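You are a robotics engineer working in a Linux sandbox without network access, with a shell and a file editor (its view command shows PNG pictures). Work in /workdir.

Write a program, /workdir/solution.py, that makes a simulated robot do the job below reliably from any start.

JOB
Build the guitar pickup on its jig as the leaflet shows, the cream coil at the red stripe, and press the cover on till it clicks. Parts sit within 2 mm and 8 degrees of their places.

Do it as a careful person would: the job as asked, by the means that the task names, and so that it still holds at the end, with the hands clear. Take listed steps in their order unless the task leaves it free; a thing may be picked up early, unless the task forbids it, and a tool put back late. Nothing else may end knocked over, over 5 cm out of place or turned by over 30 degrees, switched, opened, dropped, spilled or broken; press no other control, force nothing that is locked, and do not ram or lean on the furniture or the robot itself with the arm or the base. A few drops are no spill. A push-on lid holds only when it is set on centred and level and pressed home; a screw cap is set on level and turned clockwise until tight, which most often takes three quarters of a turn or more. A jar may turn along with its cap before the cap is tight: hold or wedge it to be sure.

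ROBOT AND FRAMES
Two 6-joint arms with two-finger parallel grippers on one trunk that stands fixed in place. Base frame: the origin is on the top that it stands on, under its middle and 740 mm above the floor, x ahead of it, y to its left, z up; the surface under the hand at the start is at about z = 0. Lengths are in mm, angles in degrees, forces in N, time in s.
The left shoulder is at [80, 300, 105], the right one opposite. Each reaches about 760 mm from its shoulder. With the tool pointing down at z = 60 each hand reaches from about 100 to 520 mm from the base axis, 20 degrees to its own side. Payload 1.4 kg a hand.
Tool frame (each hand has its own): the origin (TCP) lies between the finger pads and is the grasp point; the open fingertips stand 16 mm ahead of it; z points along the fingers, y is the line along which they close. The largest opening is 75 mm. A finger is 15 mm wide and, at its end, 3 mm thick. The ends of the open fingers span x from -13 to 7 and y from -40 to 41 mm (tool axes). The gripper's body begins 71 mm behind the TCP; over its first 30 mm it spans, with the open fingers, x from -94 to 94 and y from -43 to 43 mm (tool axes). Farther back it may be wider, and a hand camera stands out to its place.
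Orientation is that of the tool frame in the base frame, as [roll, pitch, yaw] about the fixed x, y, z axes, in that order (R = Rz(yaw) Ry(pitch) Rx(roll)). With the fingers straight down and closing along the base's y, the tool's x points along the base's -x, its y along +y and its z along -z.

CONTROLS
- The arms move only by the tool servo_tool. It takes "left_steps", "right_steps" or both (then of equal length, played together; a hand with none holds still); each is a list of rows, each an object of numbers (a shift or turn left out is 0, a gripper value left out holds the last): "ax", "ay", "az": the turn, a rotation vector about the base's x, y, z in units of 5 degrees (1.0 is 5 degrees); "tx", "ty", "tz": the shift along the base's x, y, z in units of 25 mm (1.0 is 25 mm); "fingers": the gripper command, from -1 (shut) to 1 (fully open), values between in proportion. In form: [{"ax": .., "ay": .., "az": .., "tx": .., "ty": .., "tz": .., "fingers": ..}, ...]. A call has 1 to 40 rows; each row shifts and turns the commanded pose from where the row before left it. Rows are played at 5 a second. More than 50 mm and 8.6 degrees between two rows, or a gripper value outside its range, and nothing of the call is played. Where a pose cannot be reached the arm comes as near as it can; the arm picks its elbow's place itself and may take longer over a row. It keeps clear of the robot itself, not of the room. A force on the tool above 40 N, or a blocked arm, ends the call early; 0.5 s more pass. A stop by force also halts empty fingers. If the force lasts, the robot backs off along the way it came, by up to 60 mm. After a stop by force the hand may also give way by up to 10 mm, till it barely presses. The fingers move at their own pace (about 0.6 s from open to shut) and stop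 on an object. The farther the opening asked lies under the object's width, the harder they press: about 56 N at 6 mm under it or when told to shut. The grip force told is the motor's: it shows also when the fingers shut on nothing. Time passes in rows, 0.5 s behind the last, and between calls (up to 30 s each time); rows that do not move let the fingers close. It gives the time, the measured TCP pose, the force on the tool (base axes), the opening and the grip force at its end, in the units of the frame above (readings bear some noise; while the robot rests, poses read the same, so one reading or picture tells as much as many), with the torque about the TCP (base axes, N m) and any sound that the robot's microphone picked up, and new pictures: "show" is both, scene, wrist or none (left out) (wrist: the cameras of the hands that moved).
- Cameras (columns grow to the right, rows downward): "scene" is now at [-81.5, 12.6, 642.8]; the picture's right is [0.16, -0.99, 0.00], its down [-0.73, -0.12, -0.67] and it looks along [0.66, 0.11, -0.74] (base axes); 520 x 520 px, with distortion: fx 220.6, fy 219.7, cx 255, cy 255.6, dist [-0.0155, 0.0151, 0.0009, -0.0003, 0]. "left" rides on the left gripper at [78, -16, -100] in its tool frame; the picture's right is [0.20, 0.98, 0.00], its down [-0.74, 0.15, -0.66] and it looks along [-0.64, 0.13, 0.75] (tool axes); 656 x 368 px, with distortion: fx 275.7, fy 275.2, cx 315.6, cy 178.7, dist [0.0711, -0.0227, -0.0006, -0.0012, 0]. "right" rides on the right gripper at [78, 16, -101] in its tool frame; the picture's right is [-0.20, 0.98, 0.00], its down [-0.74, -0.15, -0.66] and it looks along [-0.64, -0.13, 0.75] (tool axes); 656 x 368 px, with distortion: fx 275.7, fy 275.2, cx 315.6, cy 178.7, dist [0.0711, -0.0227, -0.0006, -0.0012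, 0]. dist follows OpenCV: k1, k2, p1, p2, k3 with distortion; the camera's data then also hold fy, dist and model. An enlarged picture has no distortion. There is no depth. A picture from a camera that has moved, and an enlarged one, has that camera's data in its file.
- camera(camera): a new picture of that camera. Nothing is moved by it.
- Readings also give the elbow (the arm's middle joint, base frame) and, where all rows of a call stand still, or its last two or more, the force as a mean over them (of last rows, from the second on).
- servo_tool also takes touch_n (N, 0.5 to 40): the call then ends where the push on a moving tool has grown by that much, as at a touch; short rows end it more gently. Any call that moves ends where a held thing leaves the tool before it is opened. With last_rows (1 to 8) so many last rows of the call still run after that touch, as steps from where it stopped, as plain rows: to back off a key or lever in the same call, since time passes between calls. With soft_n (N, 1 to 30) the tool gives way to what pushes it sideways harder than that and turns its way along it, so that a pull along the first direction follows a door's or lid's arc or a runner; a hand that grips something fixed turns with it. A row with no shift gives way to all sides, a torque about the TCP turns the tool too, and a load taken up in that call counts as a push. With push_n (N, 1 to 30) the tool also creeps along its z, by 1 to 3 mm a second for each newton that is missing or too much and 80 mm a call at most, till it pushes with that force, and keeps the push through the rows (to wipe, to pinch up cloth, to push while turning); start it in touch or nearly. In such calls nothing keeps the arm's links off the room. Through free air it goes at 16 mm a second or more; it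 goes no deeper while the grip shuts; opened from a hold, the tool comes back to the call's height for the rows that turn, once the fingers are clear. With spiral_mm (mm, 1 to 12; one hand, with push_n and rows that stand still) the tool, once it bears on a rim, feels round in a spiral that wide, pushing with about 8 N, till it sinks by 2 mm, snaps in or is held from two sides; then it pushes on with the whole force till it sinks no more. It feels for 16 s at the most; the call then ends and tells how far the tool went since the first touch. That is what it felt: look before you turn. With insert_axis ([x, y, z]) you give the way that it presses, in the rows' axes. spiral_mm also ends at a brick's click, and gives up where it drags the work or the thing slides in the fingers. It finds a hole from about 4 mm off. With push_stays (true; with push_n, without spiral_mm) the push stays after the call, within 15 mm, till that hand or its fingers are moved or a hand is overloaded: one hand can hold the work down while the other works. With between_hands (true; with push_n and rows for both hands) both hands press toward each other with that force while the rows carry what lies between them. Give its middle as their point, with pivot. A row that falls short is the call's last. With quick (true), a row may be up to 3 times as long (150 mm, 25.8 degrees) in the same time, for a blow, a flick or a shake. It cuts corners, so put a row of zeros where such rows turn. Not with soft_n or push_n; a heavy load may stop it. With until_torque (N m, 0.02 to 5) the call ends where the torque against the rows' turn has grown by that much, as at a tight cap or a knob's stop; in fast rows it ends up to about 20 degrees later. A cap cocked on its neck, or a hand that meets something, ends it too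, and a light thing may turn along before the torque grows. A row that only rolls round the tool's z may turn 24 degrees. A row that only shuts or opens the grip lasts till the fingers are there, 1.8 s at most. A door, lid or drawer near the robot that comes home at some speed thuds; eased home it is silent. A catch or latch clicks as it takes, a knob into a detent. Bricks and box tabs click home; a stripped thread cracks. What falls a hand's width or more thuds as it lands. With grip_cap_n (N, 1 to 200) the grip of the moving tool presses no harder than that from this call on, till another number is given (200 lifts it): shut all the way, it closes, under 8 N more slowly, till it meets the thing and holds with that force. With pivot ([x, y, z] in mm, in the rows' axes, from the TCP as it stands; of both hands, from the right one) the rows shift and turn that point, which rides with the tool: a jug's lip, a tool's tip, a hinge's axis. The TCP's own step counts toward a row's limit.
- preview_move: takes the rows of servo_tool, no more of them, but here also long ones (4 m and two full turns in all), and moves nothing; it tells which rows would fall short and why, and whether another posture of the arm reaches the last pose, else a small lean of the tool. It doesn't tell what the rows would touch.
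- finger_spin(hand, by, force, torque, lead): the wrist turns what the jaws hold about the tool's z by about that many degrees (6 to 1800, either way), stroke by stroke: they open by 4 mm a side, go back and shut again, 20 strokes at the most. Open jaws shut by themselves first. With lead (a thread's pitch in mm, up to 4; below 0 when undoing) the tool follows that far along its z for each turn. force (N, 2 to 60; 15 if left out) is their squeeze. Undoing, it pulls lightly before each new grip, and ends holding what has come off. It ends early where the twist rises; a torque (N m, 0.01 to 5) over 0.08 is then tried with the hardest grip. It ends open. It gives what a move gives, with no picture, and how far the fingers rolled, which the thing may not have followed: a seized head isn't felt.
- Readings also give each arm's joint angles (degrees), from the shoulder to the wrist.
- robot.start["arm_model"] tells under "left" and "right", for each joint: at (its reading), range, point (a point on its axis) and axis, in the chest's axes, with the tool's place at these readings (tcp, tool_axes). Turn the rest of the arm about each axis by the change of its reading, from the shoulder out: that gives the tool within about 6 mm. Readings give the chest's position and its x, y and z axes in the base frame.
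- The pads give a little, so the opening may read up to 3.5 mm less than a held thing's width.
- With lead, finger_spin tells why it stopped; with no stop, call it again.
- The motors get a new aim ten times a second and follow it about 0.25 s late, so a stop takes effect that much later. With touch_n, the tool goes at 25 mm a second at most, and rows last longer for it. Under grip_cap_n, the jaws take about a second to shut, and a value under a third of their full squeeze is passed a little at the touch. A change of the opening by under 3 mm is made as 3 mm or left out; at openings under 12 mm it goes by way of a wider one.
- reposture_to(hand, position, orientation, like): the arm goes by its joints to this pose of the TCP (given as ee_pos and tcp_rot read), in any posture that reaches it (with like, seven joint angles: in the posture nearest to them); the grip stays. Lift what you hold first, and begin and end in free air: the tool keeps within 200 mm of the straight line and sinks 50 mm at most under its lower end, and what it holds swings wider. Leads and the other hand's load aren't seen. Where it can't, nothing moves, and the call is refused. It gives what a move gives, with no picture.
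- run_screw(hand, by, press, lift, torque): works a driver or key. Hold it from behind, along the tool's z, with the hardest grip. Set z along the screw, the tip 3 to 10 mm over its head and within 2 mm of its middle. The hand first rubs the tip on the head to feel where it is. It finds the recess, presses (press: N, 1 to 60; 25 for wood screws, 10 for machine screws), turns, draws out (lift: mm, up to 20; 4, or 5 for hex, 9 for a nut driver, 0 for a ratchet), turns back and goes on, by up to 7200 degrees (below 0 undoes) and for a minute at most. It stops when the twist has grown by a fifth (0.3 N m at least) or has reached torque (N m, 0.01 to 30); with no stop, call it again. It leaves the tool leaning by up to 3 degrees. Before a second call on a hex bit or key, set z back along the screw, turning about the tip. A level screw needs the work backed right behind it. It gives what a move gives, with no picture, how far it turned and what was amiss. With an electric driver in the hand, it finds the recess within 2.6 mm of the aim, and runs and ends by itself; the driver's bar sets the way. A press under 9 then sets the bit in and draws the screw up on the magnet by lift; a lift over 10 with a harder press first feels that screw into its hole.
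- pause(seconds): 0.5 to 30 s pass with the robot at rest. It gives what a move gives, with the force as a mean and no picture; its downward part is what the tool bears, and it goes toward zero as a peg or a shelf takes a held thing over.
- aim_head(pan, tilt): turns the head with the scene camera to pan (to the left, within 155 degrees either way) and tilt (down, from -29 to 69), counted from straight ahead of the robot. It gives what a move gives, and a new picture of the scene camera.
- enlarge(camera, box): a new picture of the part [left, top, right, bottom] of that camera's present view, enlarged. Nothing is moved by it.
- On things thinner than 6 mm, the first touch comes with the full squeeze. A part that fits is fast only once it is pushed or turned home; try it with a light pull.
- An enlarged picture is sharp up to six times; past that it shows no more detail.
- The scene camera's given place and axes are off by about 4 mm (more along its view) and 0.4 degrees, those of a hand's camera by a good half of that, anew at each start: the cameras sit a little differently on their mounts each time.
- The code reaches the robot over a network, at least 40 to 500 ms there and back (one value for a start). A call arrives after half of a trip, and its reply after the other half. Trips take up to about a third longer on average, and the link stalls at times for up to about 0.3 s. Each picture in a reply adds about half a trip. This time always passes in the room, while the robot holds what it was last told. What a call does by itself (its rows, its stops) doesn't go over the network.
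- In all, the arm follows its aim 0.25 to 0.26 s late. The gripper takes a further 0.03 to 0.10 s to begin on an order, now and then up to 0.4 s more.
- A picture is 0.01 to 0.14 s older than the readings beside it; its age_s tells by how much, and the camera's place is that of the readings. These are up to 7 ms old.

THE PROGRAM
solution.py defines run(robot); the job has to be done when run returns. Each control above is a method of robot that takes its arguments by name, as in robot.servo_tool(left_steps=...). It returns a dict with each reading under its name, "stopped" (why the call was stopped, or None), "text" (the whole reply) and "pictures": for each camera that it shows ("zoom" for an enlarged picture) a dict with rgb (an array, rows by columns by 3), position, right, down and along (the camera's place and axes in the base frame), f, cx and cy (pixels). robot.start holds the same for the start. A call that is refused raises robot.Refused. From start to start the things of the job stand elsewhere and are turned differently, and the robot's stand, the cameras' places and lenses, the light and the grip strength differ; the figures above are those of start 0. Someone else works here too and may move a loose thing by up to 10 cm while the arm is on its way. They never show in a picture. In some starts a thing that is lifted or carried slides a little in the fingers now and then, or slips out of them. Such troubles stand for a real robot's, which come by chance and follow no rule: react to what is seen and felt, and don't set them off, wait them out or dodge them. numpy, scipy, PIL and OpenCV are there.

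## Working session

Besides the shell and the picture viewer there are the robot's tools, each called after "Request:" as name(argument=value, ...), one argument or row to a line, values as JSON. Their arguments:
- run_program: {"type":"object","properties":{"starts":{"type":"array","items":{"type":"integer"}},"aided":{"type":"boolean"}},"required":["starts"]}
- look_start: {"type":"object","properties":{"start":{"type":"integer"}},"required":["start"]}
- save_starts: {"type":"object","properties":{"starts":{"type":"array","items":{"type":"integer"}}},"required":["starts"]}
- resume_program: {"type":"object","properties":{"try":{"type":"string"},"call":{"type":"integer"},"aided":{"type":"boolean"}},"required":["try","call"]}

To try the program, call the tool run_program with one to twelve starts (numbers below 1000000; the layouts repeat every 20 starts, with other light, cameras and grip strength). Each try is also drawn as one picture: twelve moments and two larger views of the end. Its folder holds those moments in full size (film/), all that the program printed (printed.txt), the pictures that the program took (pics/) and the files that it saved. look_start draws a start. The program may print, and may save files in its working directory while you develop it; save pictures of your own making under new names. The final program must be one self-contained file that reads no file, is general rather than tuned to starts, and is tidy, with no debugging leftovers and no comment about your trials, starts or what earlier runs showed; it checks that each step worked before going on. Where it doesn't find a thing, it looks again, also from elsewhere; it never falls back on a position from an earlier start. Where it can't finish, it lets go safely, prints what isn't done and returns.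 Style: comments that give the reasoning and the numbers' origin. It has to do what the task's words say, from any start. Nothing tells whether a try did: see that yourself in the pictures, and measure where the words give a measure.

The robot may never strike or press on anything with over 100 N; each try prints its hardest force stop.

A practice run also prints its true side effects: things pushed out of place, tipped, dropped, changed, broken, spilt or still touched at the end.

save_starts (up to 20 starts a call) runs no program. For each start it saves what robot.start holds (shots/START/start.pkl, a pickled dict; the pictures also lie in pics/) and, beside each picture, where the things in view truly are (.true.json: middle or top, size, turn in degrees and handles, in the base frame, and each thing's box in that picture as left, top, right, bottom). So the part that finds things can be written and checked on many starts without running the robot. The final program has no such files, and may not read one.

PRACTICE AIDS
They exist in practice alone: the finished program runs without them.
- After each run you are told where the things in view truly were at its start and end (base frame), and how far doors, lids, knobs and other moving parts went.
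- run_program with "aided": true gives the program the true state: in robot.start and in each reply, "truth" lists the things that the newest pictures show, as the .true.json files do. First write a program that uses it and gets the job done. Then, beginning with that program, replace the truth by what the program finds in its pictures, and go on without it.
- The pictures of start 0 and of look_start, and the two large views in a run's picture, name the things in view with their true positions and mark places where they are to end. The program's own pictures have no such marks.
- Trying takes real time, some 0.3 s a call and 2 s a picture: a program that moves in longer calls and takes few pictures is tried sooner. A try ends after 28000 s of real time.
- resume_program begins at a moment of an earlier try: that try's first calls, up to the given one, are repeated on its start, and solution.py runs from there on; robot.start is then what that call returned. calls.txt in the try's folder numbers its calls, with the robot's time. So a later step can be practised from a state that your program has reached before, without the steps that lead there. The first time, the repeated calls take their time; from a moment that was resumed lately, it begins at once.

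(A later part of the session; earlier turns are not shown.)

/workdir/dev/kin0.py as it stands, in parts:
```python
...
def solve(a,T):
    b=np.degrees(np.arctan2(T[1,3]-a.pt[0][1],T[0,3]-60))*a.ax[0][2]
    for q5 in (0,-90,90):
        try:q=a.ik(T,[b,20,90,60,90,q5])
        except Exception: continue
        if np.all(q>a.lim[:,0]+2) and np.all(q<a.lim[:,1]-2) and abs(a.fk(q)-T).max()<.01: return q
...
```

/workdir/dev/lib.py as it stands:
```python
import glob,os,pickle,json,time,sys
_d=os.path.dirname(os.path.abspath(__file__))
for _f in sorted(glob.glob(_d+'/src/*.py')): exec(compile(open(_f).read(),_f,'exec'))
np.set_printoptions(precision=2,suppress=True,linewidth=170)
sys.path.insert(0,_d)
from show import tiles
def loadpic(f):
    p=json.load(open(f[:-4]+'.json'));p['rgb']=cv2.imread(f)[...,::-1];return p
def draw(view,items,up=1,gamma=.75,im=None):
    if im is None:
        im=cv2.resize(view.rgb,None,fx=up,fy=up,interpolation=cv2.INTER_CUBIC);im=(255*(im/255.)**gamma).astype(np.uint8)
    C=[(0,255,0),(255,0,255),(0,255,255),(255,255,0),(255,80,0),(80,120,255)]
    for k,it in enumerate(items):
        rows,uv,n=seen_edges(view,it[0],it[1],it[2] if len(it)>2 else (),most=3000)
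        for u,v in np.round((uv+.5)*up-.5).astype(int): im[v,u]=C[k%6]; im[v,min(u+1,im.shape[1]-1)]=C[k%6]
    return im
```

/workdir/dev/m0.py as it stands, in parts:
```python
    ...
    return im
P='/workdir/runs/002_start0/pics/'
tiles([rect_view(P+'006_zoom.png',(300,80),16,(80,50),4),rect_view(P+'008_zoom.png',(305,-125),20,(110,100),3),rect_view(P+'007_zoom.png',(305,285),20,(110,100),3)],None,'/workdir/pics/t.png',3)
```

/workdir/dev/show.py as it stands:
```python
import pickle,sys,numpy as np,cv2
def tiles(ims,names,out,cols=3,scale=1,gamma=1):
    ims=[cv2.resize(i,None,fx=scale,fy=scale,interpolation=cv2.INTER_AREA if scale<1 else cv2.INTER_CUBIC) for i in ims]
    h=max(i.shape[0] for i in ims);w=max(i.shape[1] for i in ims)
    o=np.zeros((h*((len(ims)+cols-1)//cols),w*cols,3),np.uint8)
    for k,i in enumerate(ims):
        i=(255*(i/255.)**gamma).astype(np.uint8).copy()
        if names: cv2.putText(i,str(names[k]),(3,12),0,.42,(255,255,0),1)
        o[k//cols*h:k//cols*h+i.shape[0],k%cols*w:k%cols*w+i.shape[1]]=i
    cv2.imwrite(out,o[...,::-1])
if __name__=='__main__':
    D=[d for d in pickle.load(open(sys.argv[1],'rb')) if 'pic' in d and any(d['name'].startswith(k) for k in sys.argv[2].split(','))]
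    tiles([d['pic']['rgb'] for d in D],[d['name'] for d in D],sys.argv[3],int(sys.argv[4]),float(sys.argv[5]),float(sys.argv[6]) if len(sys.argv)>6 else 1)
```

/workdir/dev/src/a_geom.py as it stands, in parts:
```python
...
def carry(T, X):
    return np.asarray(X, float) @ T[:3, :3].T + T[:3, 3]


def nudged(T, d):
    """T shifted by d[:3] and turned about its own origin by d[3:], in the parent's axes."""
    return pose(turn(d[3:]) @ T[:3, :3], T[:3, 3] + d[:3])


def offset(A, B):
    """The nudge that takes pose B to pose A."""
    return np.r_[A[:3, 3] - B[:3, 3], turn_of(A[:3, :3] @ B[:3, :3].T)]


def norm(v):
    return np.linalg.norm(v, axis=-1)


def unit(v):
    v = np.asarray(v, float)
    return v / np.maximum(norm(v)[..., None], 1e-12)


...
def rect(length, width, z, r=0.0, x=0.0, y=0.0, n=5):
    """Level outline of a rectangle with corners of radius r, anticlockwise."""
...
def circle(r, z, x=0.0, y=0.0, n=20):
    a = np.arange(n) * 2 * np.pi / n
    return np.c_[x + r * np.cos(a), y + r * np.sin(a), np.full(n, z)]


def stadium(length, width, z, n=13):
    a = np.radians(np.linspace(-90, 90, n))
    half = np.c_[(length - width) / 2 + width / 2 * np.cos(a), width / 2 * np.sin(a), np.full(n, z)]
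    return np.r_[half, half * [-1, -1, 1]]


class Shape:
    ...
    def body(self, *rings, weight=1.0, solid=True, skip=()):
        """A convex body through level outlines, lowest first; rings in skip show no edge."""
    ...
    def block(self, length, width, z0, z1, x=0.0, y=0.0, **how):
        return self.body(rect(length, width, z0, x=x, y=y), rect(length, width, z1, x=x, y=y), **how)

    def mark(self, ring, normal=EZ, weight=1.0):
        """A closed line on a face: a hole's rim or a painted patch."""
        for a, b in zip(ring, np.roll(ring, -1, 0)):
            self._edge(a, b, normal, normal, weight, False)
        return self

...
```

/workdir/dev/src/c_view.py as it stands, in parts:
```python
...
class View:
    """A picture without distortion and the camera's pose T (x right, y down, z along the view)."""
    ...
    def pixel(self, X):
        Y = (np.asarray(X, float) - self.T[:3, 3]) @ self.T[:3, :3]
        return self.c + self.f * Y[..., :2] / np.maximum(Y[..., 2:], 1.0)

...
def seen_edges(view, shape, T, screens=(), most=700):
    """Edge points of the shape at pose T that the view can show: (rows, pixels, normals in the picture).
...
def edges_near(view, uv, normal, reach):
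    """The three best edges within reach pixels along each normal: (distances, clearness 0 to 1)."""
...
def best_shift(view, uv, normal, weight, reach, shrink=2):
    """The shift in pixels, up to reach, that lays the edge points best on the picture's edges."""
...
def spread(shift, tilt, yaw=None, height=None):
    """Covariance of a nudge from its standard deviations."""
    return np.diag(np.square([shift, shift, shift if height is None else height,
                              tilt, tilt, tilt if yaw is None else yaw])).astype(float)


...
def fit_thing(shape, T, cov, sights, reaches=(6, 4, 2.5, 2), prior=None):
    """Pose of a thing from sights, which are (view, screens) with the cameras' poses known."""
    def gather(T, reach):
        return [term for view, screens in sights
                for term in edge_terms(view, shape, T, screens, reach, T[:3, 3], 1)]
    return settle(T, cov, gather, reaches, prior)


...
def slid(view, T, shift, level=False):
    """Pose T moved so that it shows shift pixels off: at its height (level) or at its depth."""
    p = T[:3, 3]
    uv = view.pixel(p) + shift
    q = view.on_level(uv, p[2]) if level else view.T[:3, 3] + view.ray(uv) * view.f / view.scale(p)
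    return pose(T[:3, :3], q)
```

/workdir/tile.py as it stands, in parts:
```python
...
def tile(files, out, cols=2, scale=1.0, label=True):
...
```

View /workdir/pics/t.png

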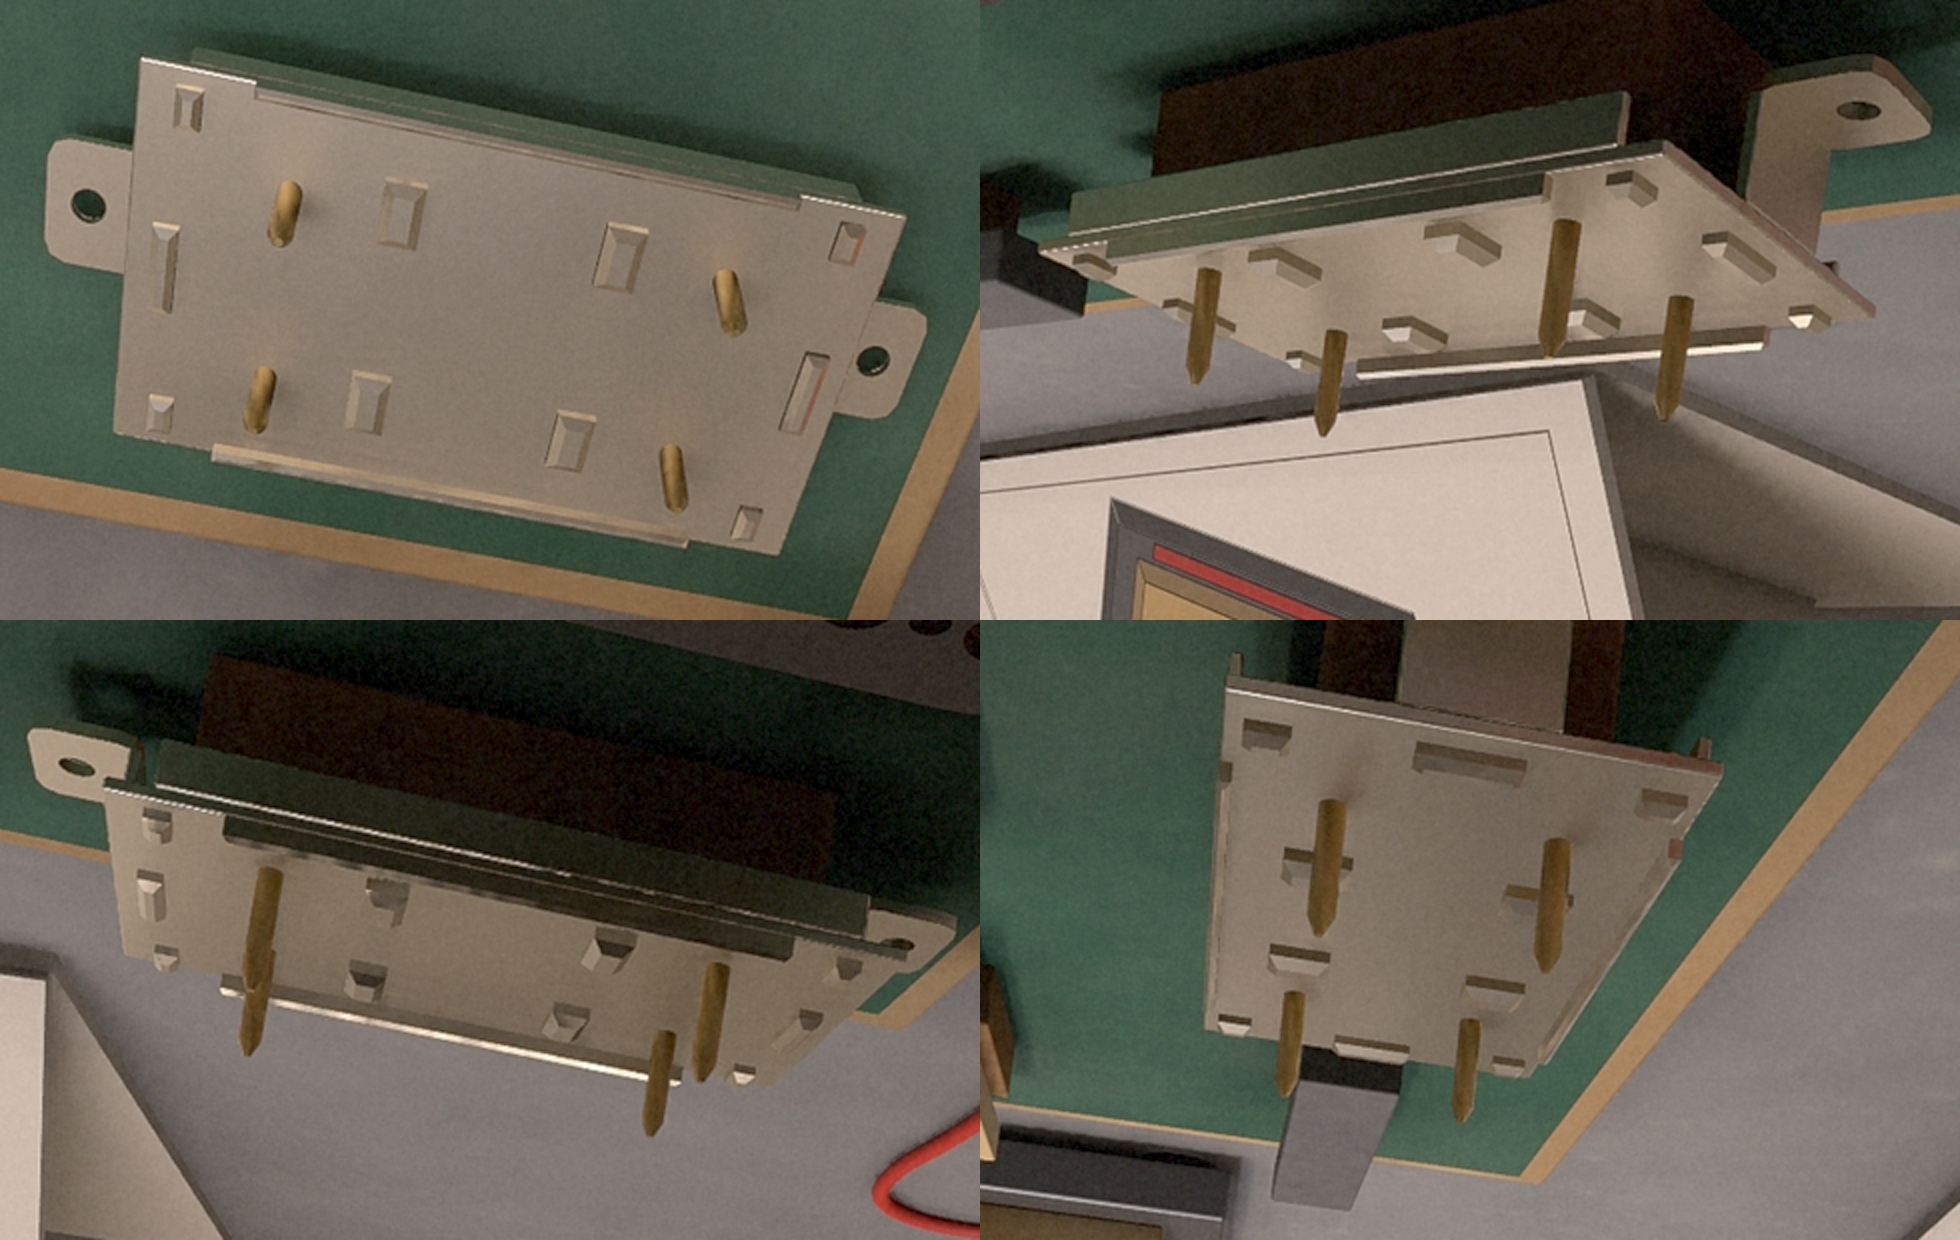

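```bash
cd /workdir; cat > dev/par.py <<'E'
"""parametric models + bundle fit (dev only)"""
from lib import *
import lib
class PS(Shape):
    rec=None;play=None
    def _edge(s,a,b,n1,n2,weight,smooth):
        if PS.play is not None: n,smooth=next(PS.play)
        else: n=max(1,int(norm(b-a)/s.step+.47))
        if PS.rec is not None: PS.rec.append((n,smooth))
        X=a+(np.arange(n)[:,None]+.5)/n*(b-a)
        s.parts.append(np.c_[X,np.tile(np.r_[unit(b-a),n1,n2,weight*min(1,norm(b-a)/s.step),smooth],(n,1))])
    def __init__(s,step):
        super().__init__(step);s.parts=[]
    def done(s):
        s.edges=np.vstack(s.parts);return s
class P(dict):
    __getattr__=dict.__getitem__
def build(fn,p,jac=()):
    PS.rec=[];PS.play=None;s=fn(P(p)).done();rec=PS.rec;PS.rec=None;J=[]
    for k in jac:
        PS.play=iter(rec);q=dict(p);q[k]+=1e-3;J.append((fn(P(q)).done().edges[:,:3]-s.edges[:,:3])/1e-3)
    PS.play=None
    return (s,np.array(J)) if jac else s
def bundle(fn,p,free,views,Ts,reaches=(5,4,3,3,2,2,1.5,1.5),screens=None,sd=.7,cov=None):
    p=dict(p);Ts=list(Ts);m=len(free);n=len(views)
    for reach in reaches:
        s,J=build(fn,p,free);data=[]
        for i,(v,T) in enumerate(zip(views,Ts)):
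            rows,uv,nn=seen_edges(v,s,T,screens[i] if screens else (),most=5000)
            X=carry(T,s.edges[rows,:3]);Y=carry(inv(v.T),X)
            g=np.c_[nn,-(nn*Y[:,:2]).sum(1)/Y[:,2]]*(v.f/Y[:,2:])@v.T[:3,:3].T
            A=np.zeros((len(rows),m+6*n));A[:,m+6*i:m+6*i+6]=np.c_[g,np.radians(np.cross(X-T[:3,3],g))]
            A[:,:m]=np.einsum('kij,ij->ik',J[:,rows],g@T[:3,:3])
            data.append((A,*edges_near(v,uv,nn,reach),s.edges[rows,12]))
        A,wh,cl,wt=(np.concatenate(x) for x in zip(*data));d=np.zeros(m+6*n)
        K=np.diag(np.r_[np.full(m,1/sd**2),np.tile([.02,.02,.02,.05,.05,.05],n)])
        for width in (.7*reach,.5*reach,.35*reach,.35*reach):
            miss=wh-(A@d)[:,None];lk=cl/(1+(miss/max(width,.6))**2)**2;k=lk.argmax(1)[:,None]
            miss,lk=(np.take_along_axis(x,k,1)[:,0] for x in (miss,lk));w=wt*lk/max(1,width)**2
            H=(A.T*w)@A+K;d+=np.linalg.solve(H,A.T@(w*miss)-K@d)
        for k,x in zip(free,d):p[k]+=x
        Ts=[nudged(T,d[m+6*i:m+6*i+6]) for i,T in enumerate(Ts)]
    C=np.sqrt(np.diag(np.linalg.inv(H)))
    print(' '.join(f'{k}={p[k]:.2f}({c:.2f})' for k,c in zip(free,C)))
    return p,Ts
def align(v,s,T,reach=120,cov=None,screens=()):
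    best=None
    for sc in (1,.95,1.05):
      for dy in (0,-4,4):
        T1=nudged(T,np.r_[(T[:3,3]-v.T[:3,3])*(sc-1),v.T[:3,2]*dy])
        rows,uv,n=seen_edges(v,s,T1,screens)
        if len(rows)<10: continue
        sh,q=best_shift(v,uv,n,s.edges[rows,12],reach,4)
        f=fit_thing(s,slid(v,T1,sh),spread(6,4) if cov is None else cov,[(v,screens)],(12,9,6,4,3,2))
        if best is None or f.share>best.share:best=f
    return best
def data(f,pre):
    return [d for d in pickle.load(open('/workdir/runs/'+f+'/out.pkl','rb')) if 'pic' in d and d['name'].startswith(pre)]
def crop(v,s,T,im,up,pad=15):
    uv=v.pixel(carry(T,np.vstack(s.corners)));a=np.maximum(uv.min(0)-pad,0)*up;b=np.minimum(uv.max(0)+pad,v.size)*up
    return im[int(a[1]):int(b[1]),int(a[0]):int(b[0])]
Q4=((1,1),(-1,1),(-1,-1),(1,-1))
def plate(p):
    s=PS(1.0)
    s.block(p.L,p.W,-p.t,0)
    for k in (1,-1):
        s.block(p.rimL,p.rimT,0,p.rimH,y=k*(p.rimY-p.rimT/2),skip=(0,))
        s.block(p.skL,p.skT,-p.skH,-p.t,y=k*(p.skY-p.skT/2),skip=(1,))
        s.block(p.t,p.legW,-p.legH,-p.t,x=k*(p.legX-p.t/2),skip=(1,))
        xi=p.legX-p.t;xo=p.earX;w=p.earW/2;c=p.earC
        ring=lambda z:np.array([(xi,-w,z),(xo-c,-w,z),(xo-.3*c,-w+.3*c,z),(xo,-w+c,z),(xo,w-c,z),(xo-.3*c,w-.3*c,z),(xo-c,w,z),(xi,w,z)])*[k,k,1]
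        s.body(ring(-p.legH),ring(-p.legH+p.earT))
        s.mark(circle(p.holeR,-p.legH+p.earT,k*p.holeX,n=12))
        s.body(rect(p.eL,p.eW,0,x=k*p.eX),rect(p.eL-p.sT,p.eW-p.sT,p.sH,x=k*p.eX),weight=.5)
    for a,b in Q4:
        s.body(*(circle(r,z,a*p.pinX,b*p.pinY,12) for r,z in ((p.pinR,0),(p.pinR,p.pinH-p.tipH),(p.tipR,p.pinH))))
        s.body(rect(p.mL,p.mW,0,x=a*p.mX,y=b*p.mY),rect(p.mL-p.sT2,p.mW-p.sT2,p.sH,x=a*p.mX,y=b*p.mY),weight=.5)
        s.body(rect(p.cL,p.cW,0,x=a*p.cX,y=b*p.cY),rect(p.cL-p.sT,p.cW-p.sT,p.sH,x=a*p.cX,y=b*p.cY),weight=.5)
    return s
plate0=dict(L=68,W=36,t=.9,rimL=48,rimT=.9,rimH=1.8,rimY=18,skL=60,skT=.8,skH=4.5,skY=17.6,legW=12,legH=10.5,legX=34,earX=43,earW=12,earC=2,earT=.9,holeR=1.6,holeX=39,
 eL=2.3,eW=8,eX=30.6,sT=1.4,sT2=2,sH=1.6,pinX=21,pinY=8.7,pinR=1.15,pinH=11.5,tipH=2.01,tipR=.4,mL=4,mW=6,mX=10,mY=9.2,cL=2.3,cW=3.5,cX=30,cY=14.5)
E
cat > dev/f1.py <<'E'
from par import *
D=data('010_start6','plate');V=[View(d['pic']) for d in D]
s=build(plate,plate0);t=time.time()
F=[align(v,s,at(350,125,28.5,-90)) for v in V];print(time.time()-t)
for f in F:print(round(f.share,2),offset(f.T,at(350,125,28.5,-90)))
tiles([draw(v,[(s,f.T)]) for v,f in zip(V,F)],None,'/workdir/pics/t.png',3,1)
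pickle.dump([f.T for f in F],open('/tmp/pl.pkl','wb'))
E
cd dev; python3 f1.py
```

```text
2.0882205963134766
0.57 [0.76 2.47 2.57 0.45 0.85 0.29]
0.5 [ 1.66  1.4  -0.08  0.12 -0.3   0.57]
0.64 [0.75 3.62 3.87 1.23 0.61 0.62]
0.59 [ 0.09  1.32  0.03 -0.1   2.28  0.44]
0.52 [-2.5   1.9  -1.16  0.34  1.59 -0.14]
```

View /workdir/pics/t.png

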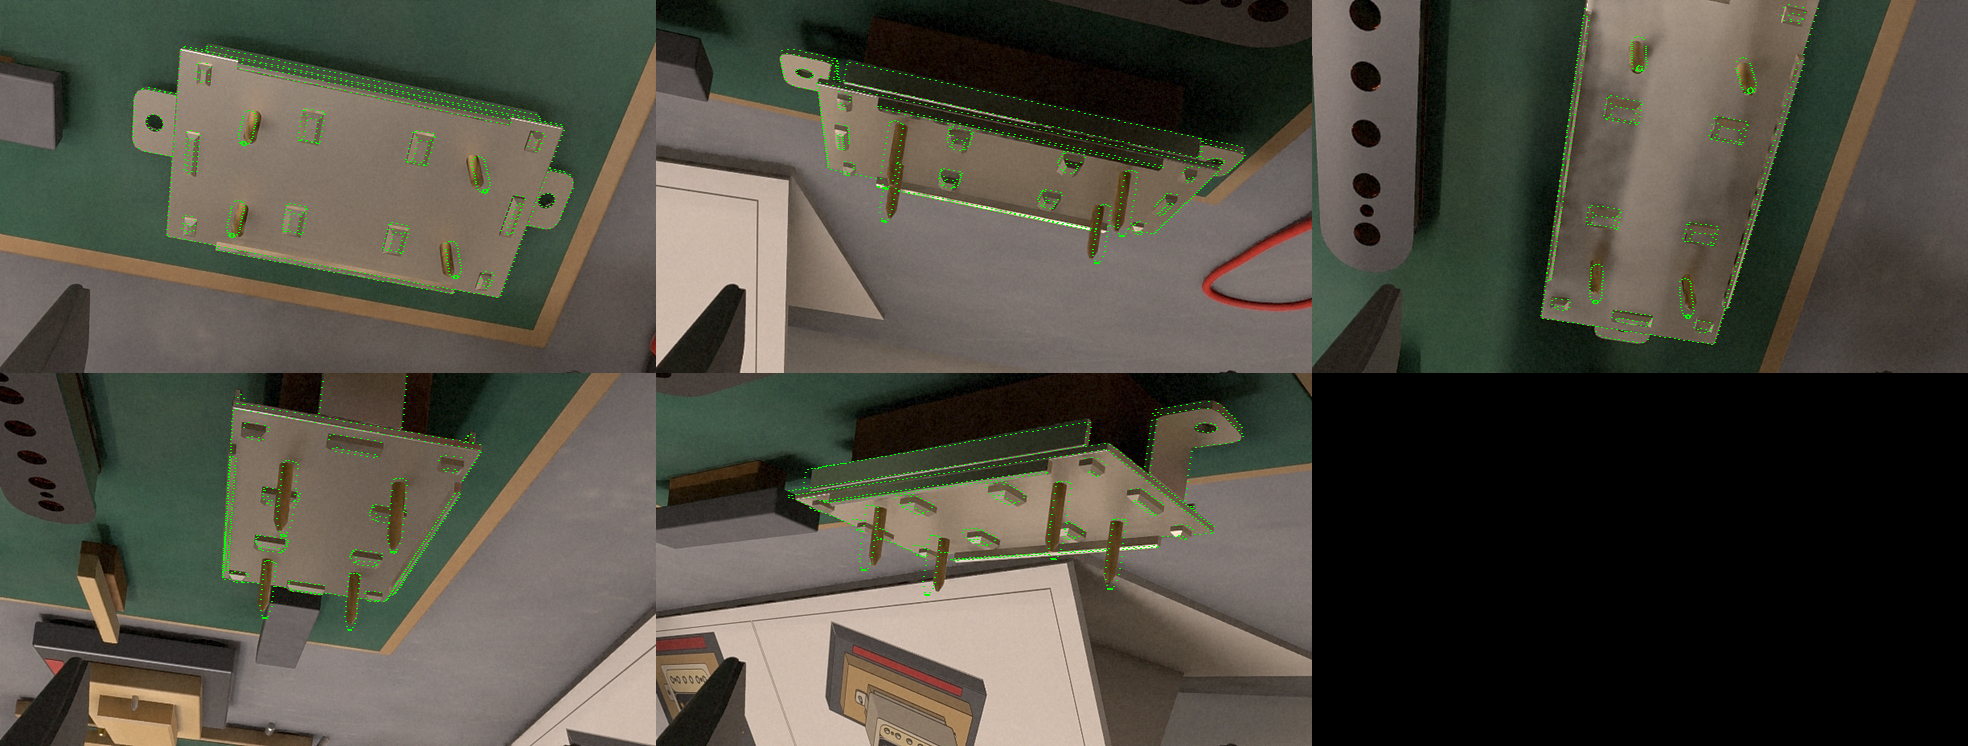

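```bash
cd /workdir/dev; cat > f1.py <<'E'
from par import *
D=data('010_start6','plate');V=[View(d['pic']) for d in D]
Ts=pickle.load(open('/tmp/pl.pkl','rb'))
p=dict(plate0);p['pinH']=10.5
free=[k for k in p if k not in('earX','tipH')]
p,T4=bundle(plate,p,[k for k in free if k not in ('L',)],V[:4],Ts[:4],reaches=(6,5,4,3,3,2))
s=build(plate,p)
best=None
for dy in range(-4,5):
    f=fit_thing(s,nudged(Ts[4],np.r_[0,dy,0,0,0,0]),spread(6,4),[(V[4],())],(9,6,4,3,2,2))
    if best is None or f.share>best.share:best=f
print(best.share)
p,Ts=bundle(plate,p,free,V,T4+[best.T],reaches=(5,4,3,3,2,2,2,1.5,1.5))
s=build(plate,p)
for T in Ts:print(offset(T,at(350,125,28.5,-90)))
tiles([crop(v,s,T,draw(v,[(s,T)],2),2) for v,T in list(zip(V,Ts))[:2]+list(zip(V,Ts))[3:]],None,'/workdir/pics/t.png',2,1)
pickle.dump((p,Ts),open('/tmp/pl2.pkl','wb'))
E
python3 f1.py
```

```text
W=36.18(0.05) t=1.11(0.03) rimL=48.07(0.17) rimT=1.16(0.02) rimH=1.95(0.02) rimY=18.08(0.03) skL=59.84(0.13) skT=0.66(0.10) skH=4.81(0.04) skY=18.00(0.03) legW=12.06(0.09) legH=10.65(0.07) legX=34.01(0.06) earW=12.08(0.08) earC=2.00(0.15) earT=1.23(0.07) holeR=1.66(0.04) holeX=38.99(0.05) eL=2.24(0.10) eW=8.14(0.13) eX=30.46(0.04) sT=1.35(0.09) sT2=1.91(0.08) sH=2.07(0.05) pinX=19.99(0.02) pinY=9.04(0.02) pinR=1.11(0.01) pinH=10.81(0.07) tipR=0.34(0.05) mL=3.76(0.06) mW=5.78(0.08) mX=10.00(0.02) mY=9.43(0.04) cL=2.38(0.08) cW=3.52(0.10) cX=29.52(0.04) cY=14.83(0.05)
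0.7177391621018636
L=67.84(0.06) W=36.16(0.06) t=1.15(0.02) rimL=48.13(0.16) rimT=1.16(0.02) rimH=1.87(0.02) rimY=18.05(0.03) skL=59.88(0.10) skT=1.00(0.10) skH=4.88(0.03) skY=17.97(0.03) legW=11.79(0.10) legH=10.79(0.04) legX=34.00(0.05) earW=12.00(0.07) earC=2.01(0.11) earT=1.25(0.04) holeR=1.66(0.04) holeX=38.97(0.05) eL=2.14(0.09) eW=8.23(0.15) eX=30.37(0.04) sT=1.32(0.10) sT2=1.87(0.08) sH=2.13(0.04) pinX=19.98(0.02) pinY=8.96(0.02) pinR=1.11(0.01) pinH=10.75(0.06) tipR=0.33(0.04) mL=3.71(0.07) mW=5.69(0.08) mX=9.98(0.02) mY=9.37(0.04) cL=2.35(0.09) cW=3.50(0.11) cX=29.46(0.04) cY=14.75(0.06)
[0.71 2.4  2.73 0.66 1.08 0.39]
[ 1.74  1.35 -0.01  0.17  0.21  0.38]
[0.79 3.8  3.76 0.43 1.07 0.5 ]
[ 0.15  0.38 -0.45 -0.41  1.59  0.29]
[ 0.02  0.71 -2.   -0.01  1.04  0.4 ]
```

View /workdir/pics/t.png

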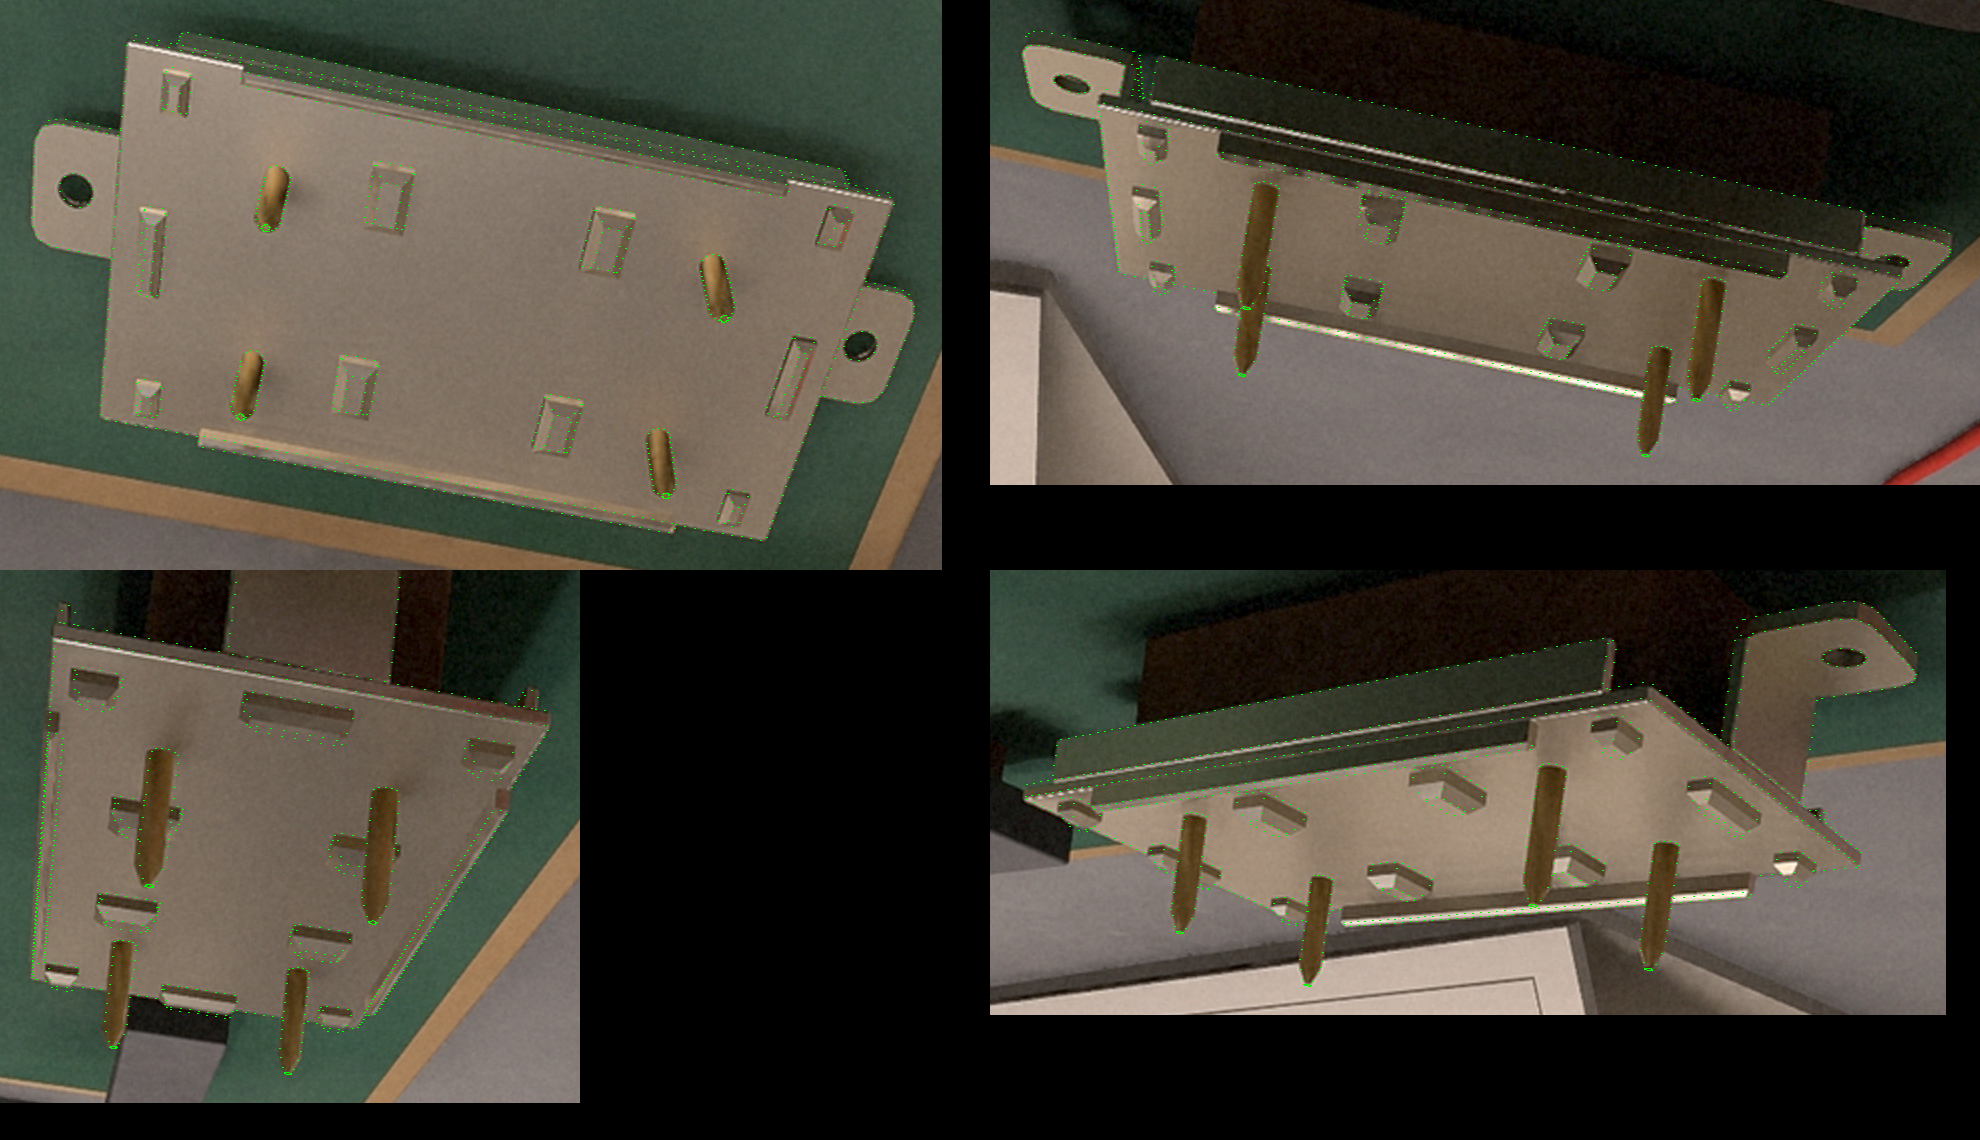

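```bash
cd /workdir/dev
python3 - <<'E'
from par import *
D=data('010_start6','jig')+data('011_start6','cream')+data('011_start6','mag')[:3]+data('010_start6','black')[:2]
tiles([d['pic']['rgb'] for d in D],[d['name'] for d in D],'/workdir/pics/t.png',3,1,.7)
E
```

```text
(no output)
```

View /workdir/pics/t.png

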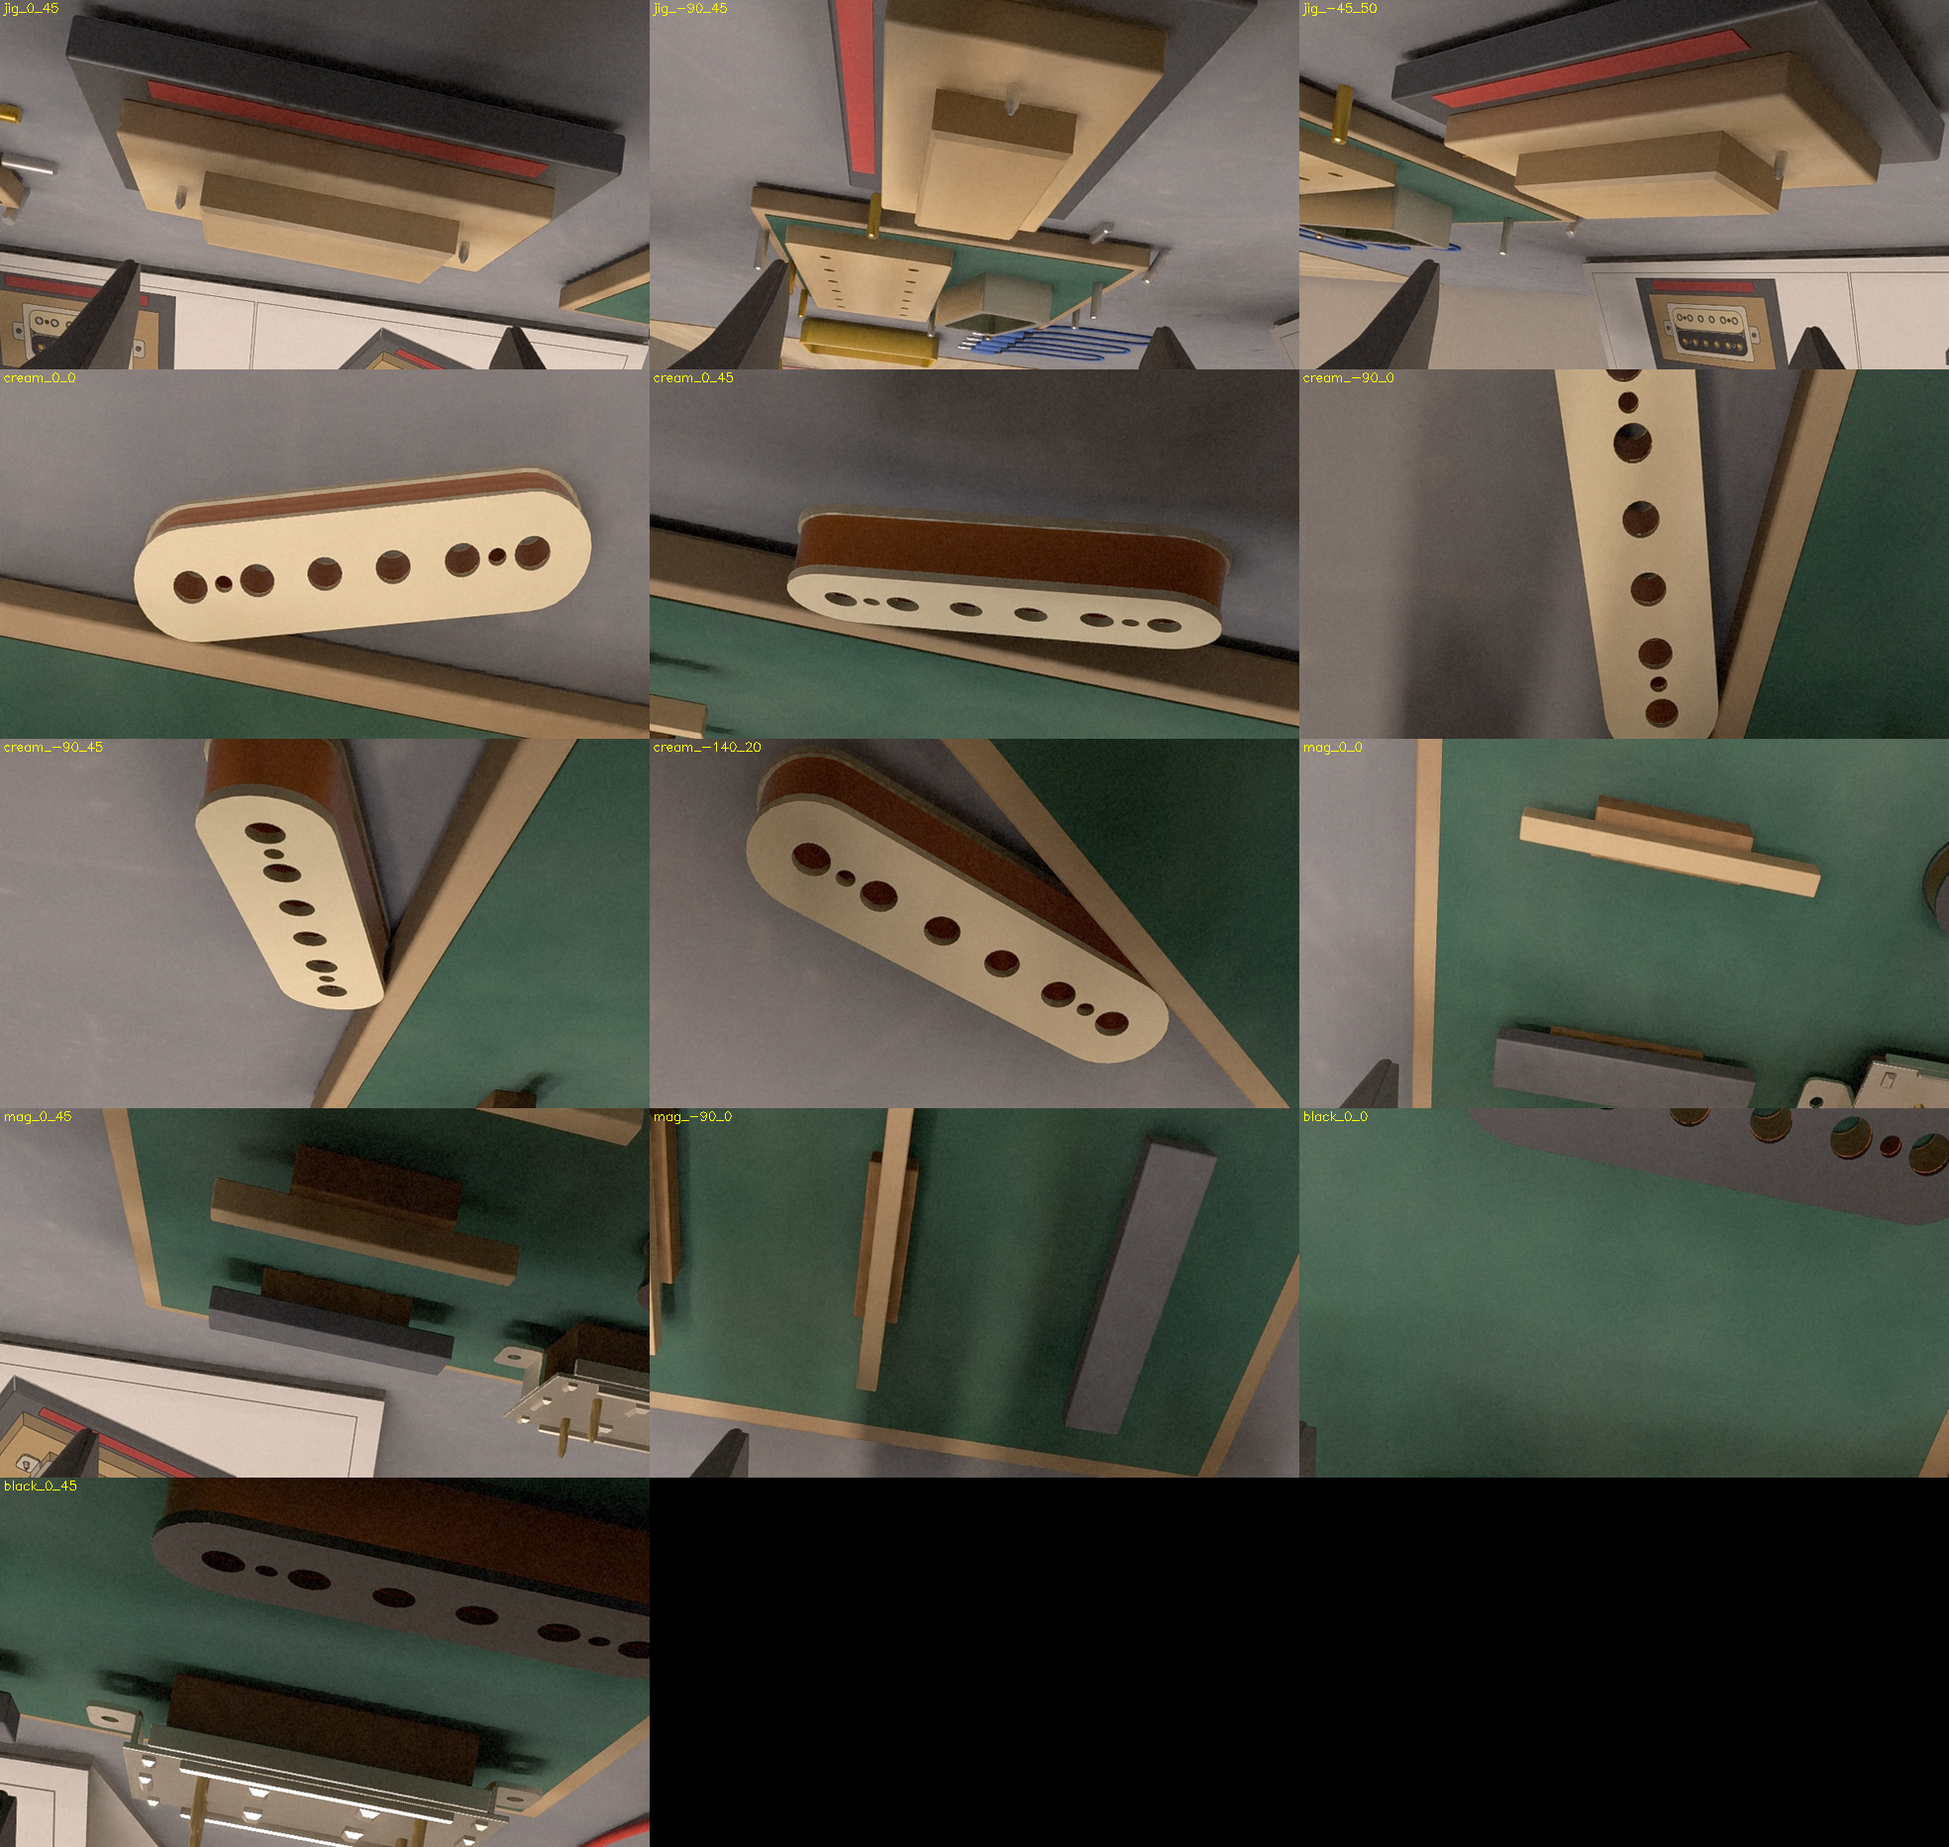

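```bash
cd /workdir/dev; cat >> par.py <<'E'
def jig(p):
    s=PS(2.0)
    s.body(rect(p.aL,p.aW,0),rect(p.aL,p.aW,p.aH),skip=(0,))
    s.body(rect(p.bL,p.bW,p.aH),rect(p.bL,p.bW,p.bH))
    s.body(rect(p.cL,p.cW,p.bH),rect(p.cL,p.cW,p.cH-p.cC),rect(p.cL-2*p.cD,p.cW-2*p.cD,p.cH))
    s.mark(rect(p.sL,p.sW,p.aH+p.sZ,y=p.sY))
    for k in (1,-1): s.body(*(circle(r,z,k*p.pX,0,12) for r,z in ((p.pR,p.bH),(p.pR,p.pH-p.tH),(p.tR,p.pH))))
    return s
jig0=dict(aL=124,aW=76,aH=10,bL=100,bW=52,bH=22,cL=64,cW=30,cH=31.6,cC=1.2,cD=1.2,sL=90,sW=7,sY=-31,sZ=.1,pX=39,pR=1.4,pH=29,tH=2.1,tR=.4)
def bobbin(p):
    s=PS(1.0);h=p.H/2
    s.body(stadium(p.L,p.W,h-p.t),stadium(p.L,p.W,h));s.body(stadium(p.L,p.W,-h),stadium(p.L,p.W,-h+p.t))
    s.body(stadium(p.L-2*p.c,p.W-2*p.c,-h+p.t),stadium(p.L-2*p.c,p.W-2*p.c,h-p.t))
    for z in (1,-1):
        for k in range(6): s.mark(circle(p.R,z*h,(k-2.5)*p.pitch,n=16),z*EZ)
        for k in (1,-1): s.mark(circle(p.r,z*h,k*p.X,n=10),z*EZ)
    return s
bobbin0=dict(H=11,L=67,W=17,t=1.2,c=.6,R=2.6,pitch=10,r=1.35,X=20)
def bar(p):
    return PS(1.0).block(p.L,p.W,-p.H/2,p.H/2)
def cover(p):
    s=PS(1.5);h=p.H/2
    s.body(rect(p.L,p.W,-h,p.r),rect(p.L,p.W,h-p.e,p.r),rect(p.L-2*p.e,p.W-2*p.e,h,p.r-p.e),skip=(1,))
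    s.mark(rect(p.wL,p.wW,h,p.wr,n=7))
    return s
cover0=dict(L=71,W=39,H=20,r=2.5,e=.3,wL=64,wW=32,wr=6)
def run(fn,p0,V,T0,fixed,out=None,reach=120,cols=3,up=1,Ts=None,sd=.7):
    s=build(fn,p0)
    if Ts is None:
        F=[align(v,s,T0,reach) for v in V];print([round(f.share,2) for f in F]);Ts=[f.T for f in F]
    free=[k for k in p0 if k not in fixed]
    p,Ts=bundle(fn,p0,free,V,Ts,reaches=(12,10,8,6,5,4,3,3,2,2,1.5,1.5),sd=sd);s=build(fn,p)
    for v,T in zip(V,Ts):print(offset(T,T0),round(fit_thing(s,T,spread(1,1),[(v,())],(2,)).share,2))
    if out: tiles([crop(v,s,T,draw(v,[(s,T)],up),up) for v,T in zip(V,Ts)],None,'/workdir/pics/'+out,cols,1)
    return p,Ts
E
python3 - <<'E'
from par import *
V=[View(d['pic']) for d in data('011_start6','cream')]
p,Ts=run(bobbin,bobbin0,V,at(204,115,5.5,-72),('X',),'t.png')
V=[View(d['pic']) for d in data('010_start6','jig')]
p,Ts=run(jig,jig0,V,at(300,-120,0,-90),('pX','tH','sZ'),'t2.png',sd=1.5)
pickle.dump((p,Ts),open('/tmp/jig.pkl','wb'))
E
```

```text
[0.68, 0.72, 0.85, 0.83, 0.63]
H=11.07(0.03) L=66.69(0.10) W=17.30(0.04) t=1.47(0.02) c=0.60(0.02) R=2.54(0.01) pitch=10.00(0.02) r=1.33(0.02)
[ 1.31  3.28  2.21  1.23 -2.1  -0.09] 0.73
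[ 3.71  3.47  2.44  0.56 -0.24  0.  ] 0.96
[1.29 4.88 4.85 1.63 1.14 0.42] 0.97
[-0.76  3.41  0.72  0.23  1.95  0.23] 0.96
[-0.61  4.26  2.74  0.84  2.04 -0.14] 0.82
[0.52, 0.59, 0.47]
aL=123.93(0.30) aW=76.30(0.23) aH=11.48(0.74) bL=104.02(0.26) bW=52.36(0.17) bH=20.68(0.74) cL=64.92(0.18) cW=30.40(0.12) cH=31.11(0.74) cC=1.18(0.04) cD=1.26(0.05) sL=92.01(0.36) sW=7.27(0.07) sY=-30.78(0.10) pR=1.16(0.09) pH=29.45(0.75) tR=-0.08(1.02)
[3.69 3.13 5.5  0.2  0.04 0.27] 0.73
[ 2.21  1.41  1.05 -0.11  1.46  0.41] 0.82
[ 1.24  2.82  1.89 -0.07  0.85  0.33] 0.65
```

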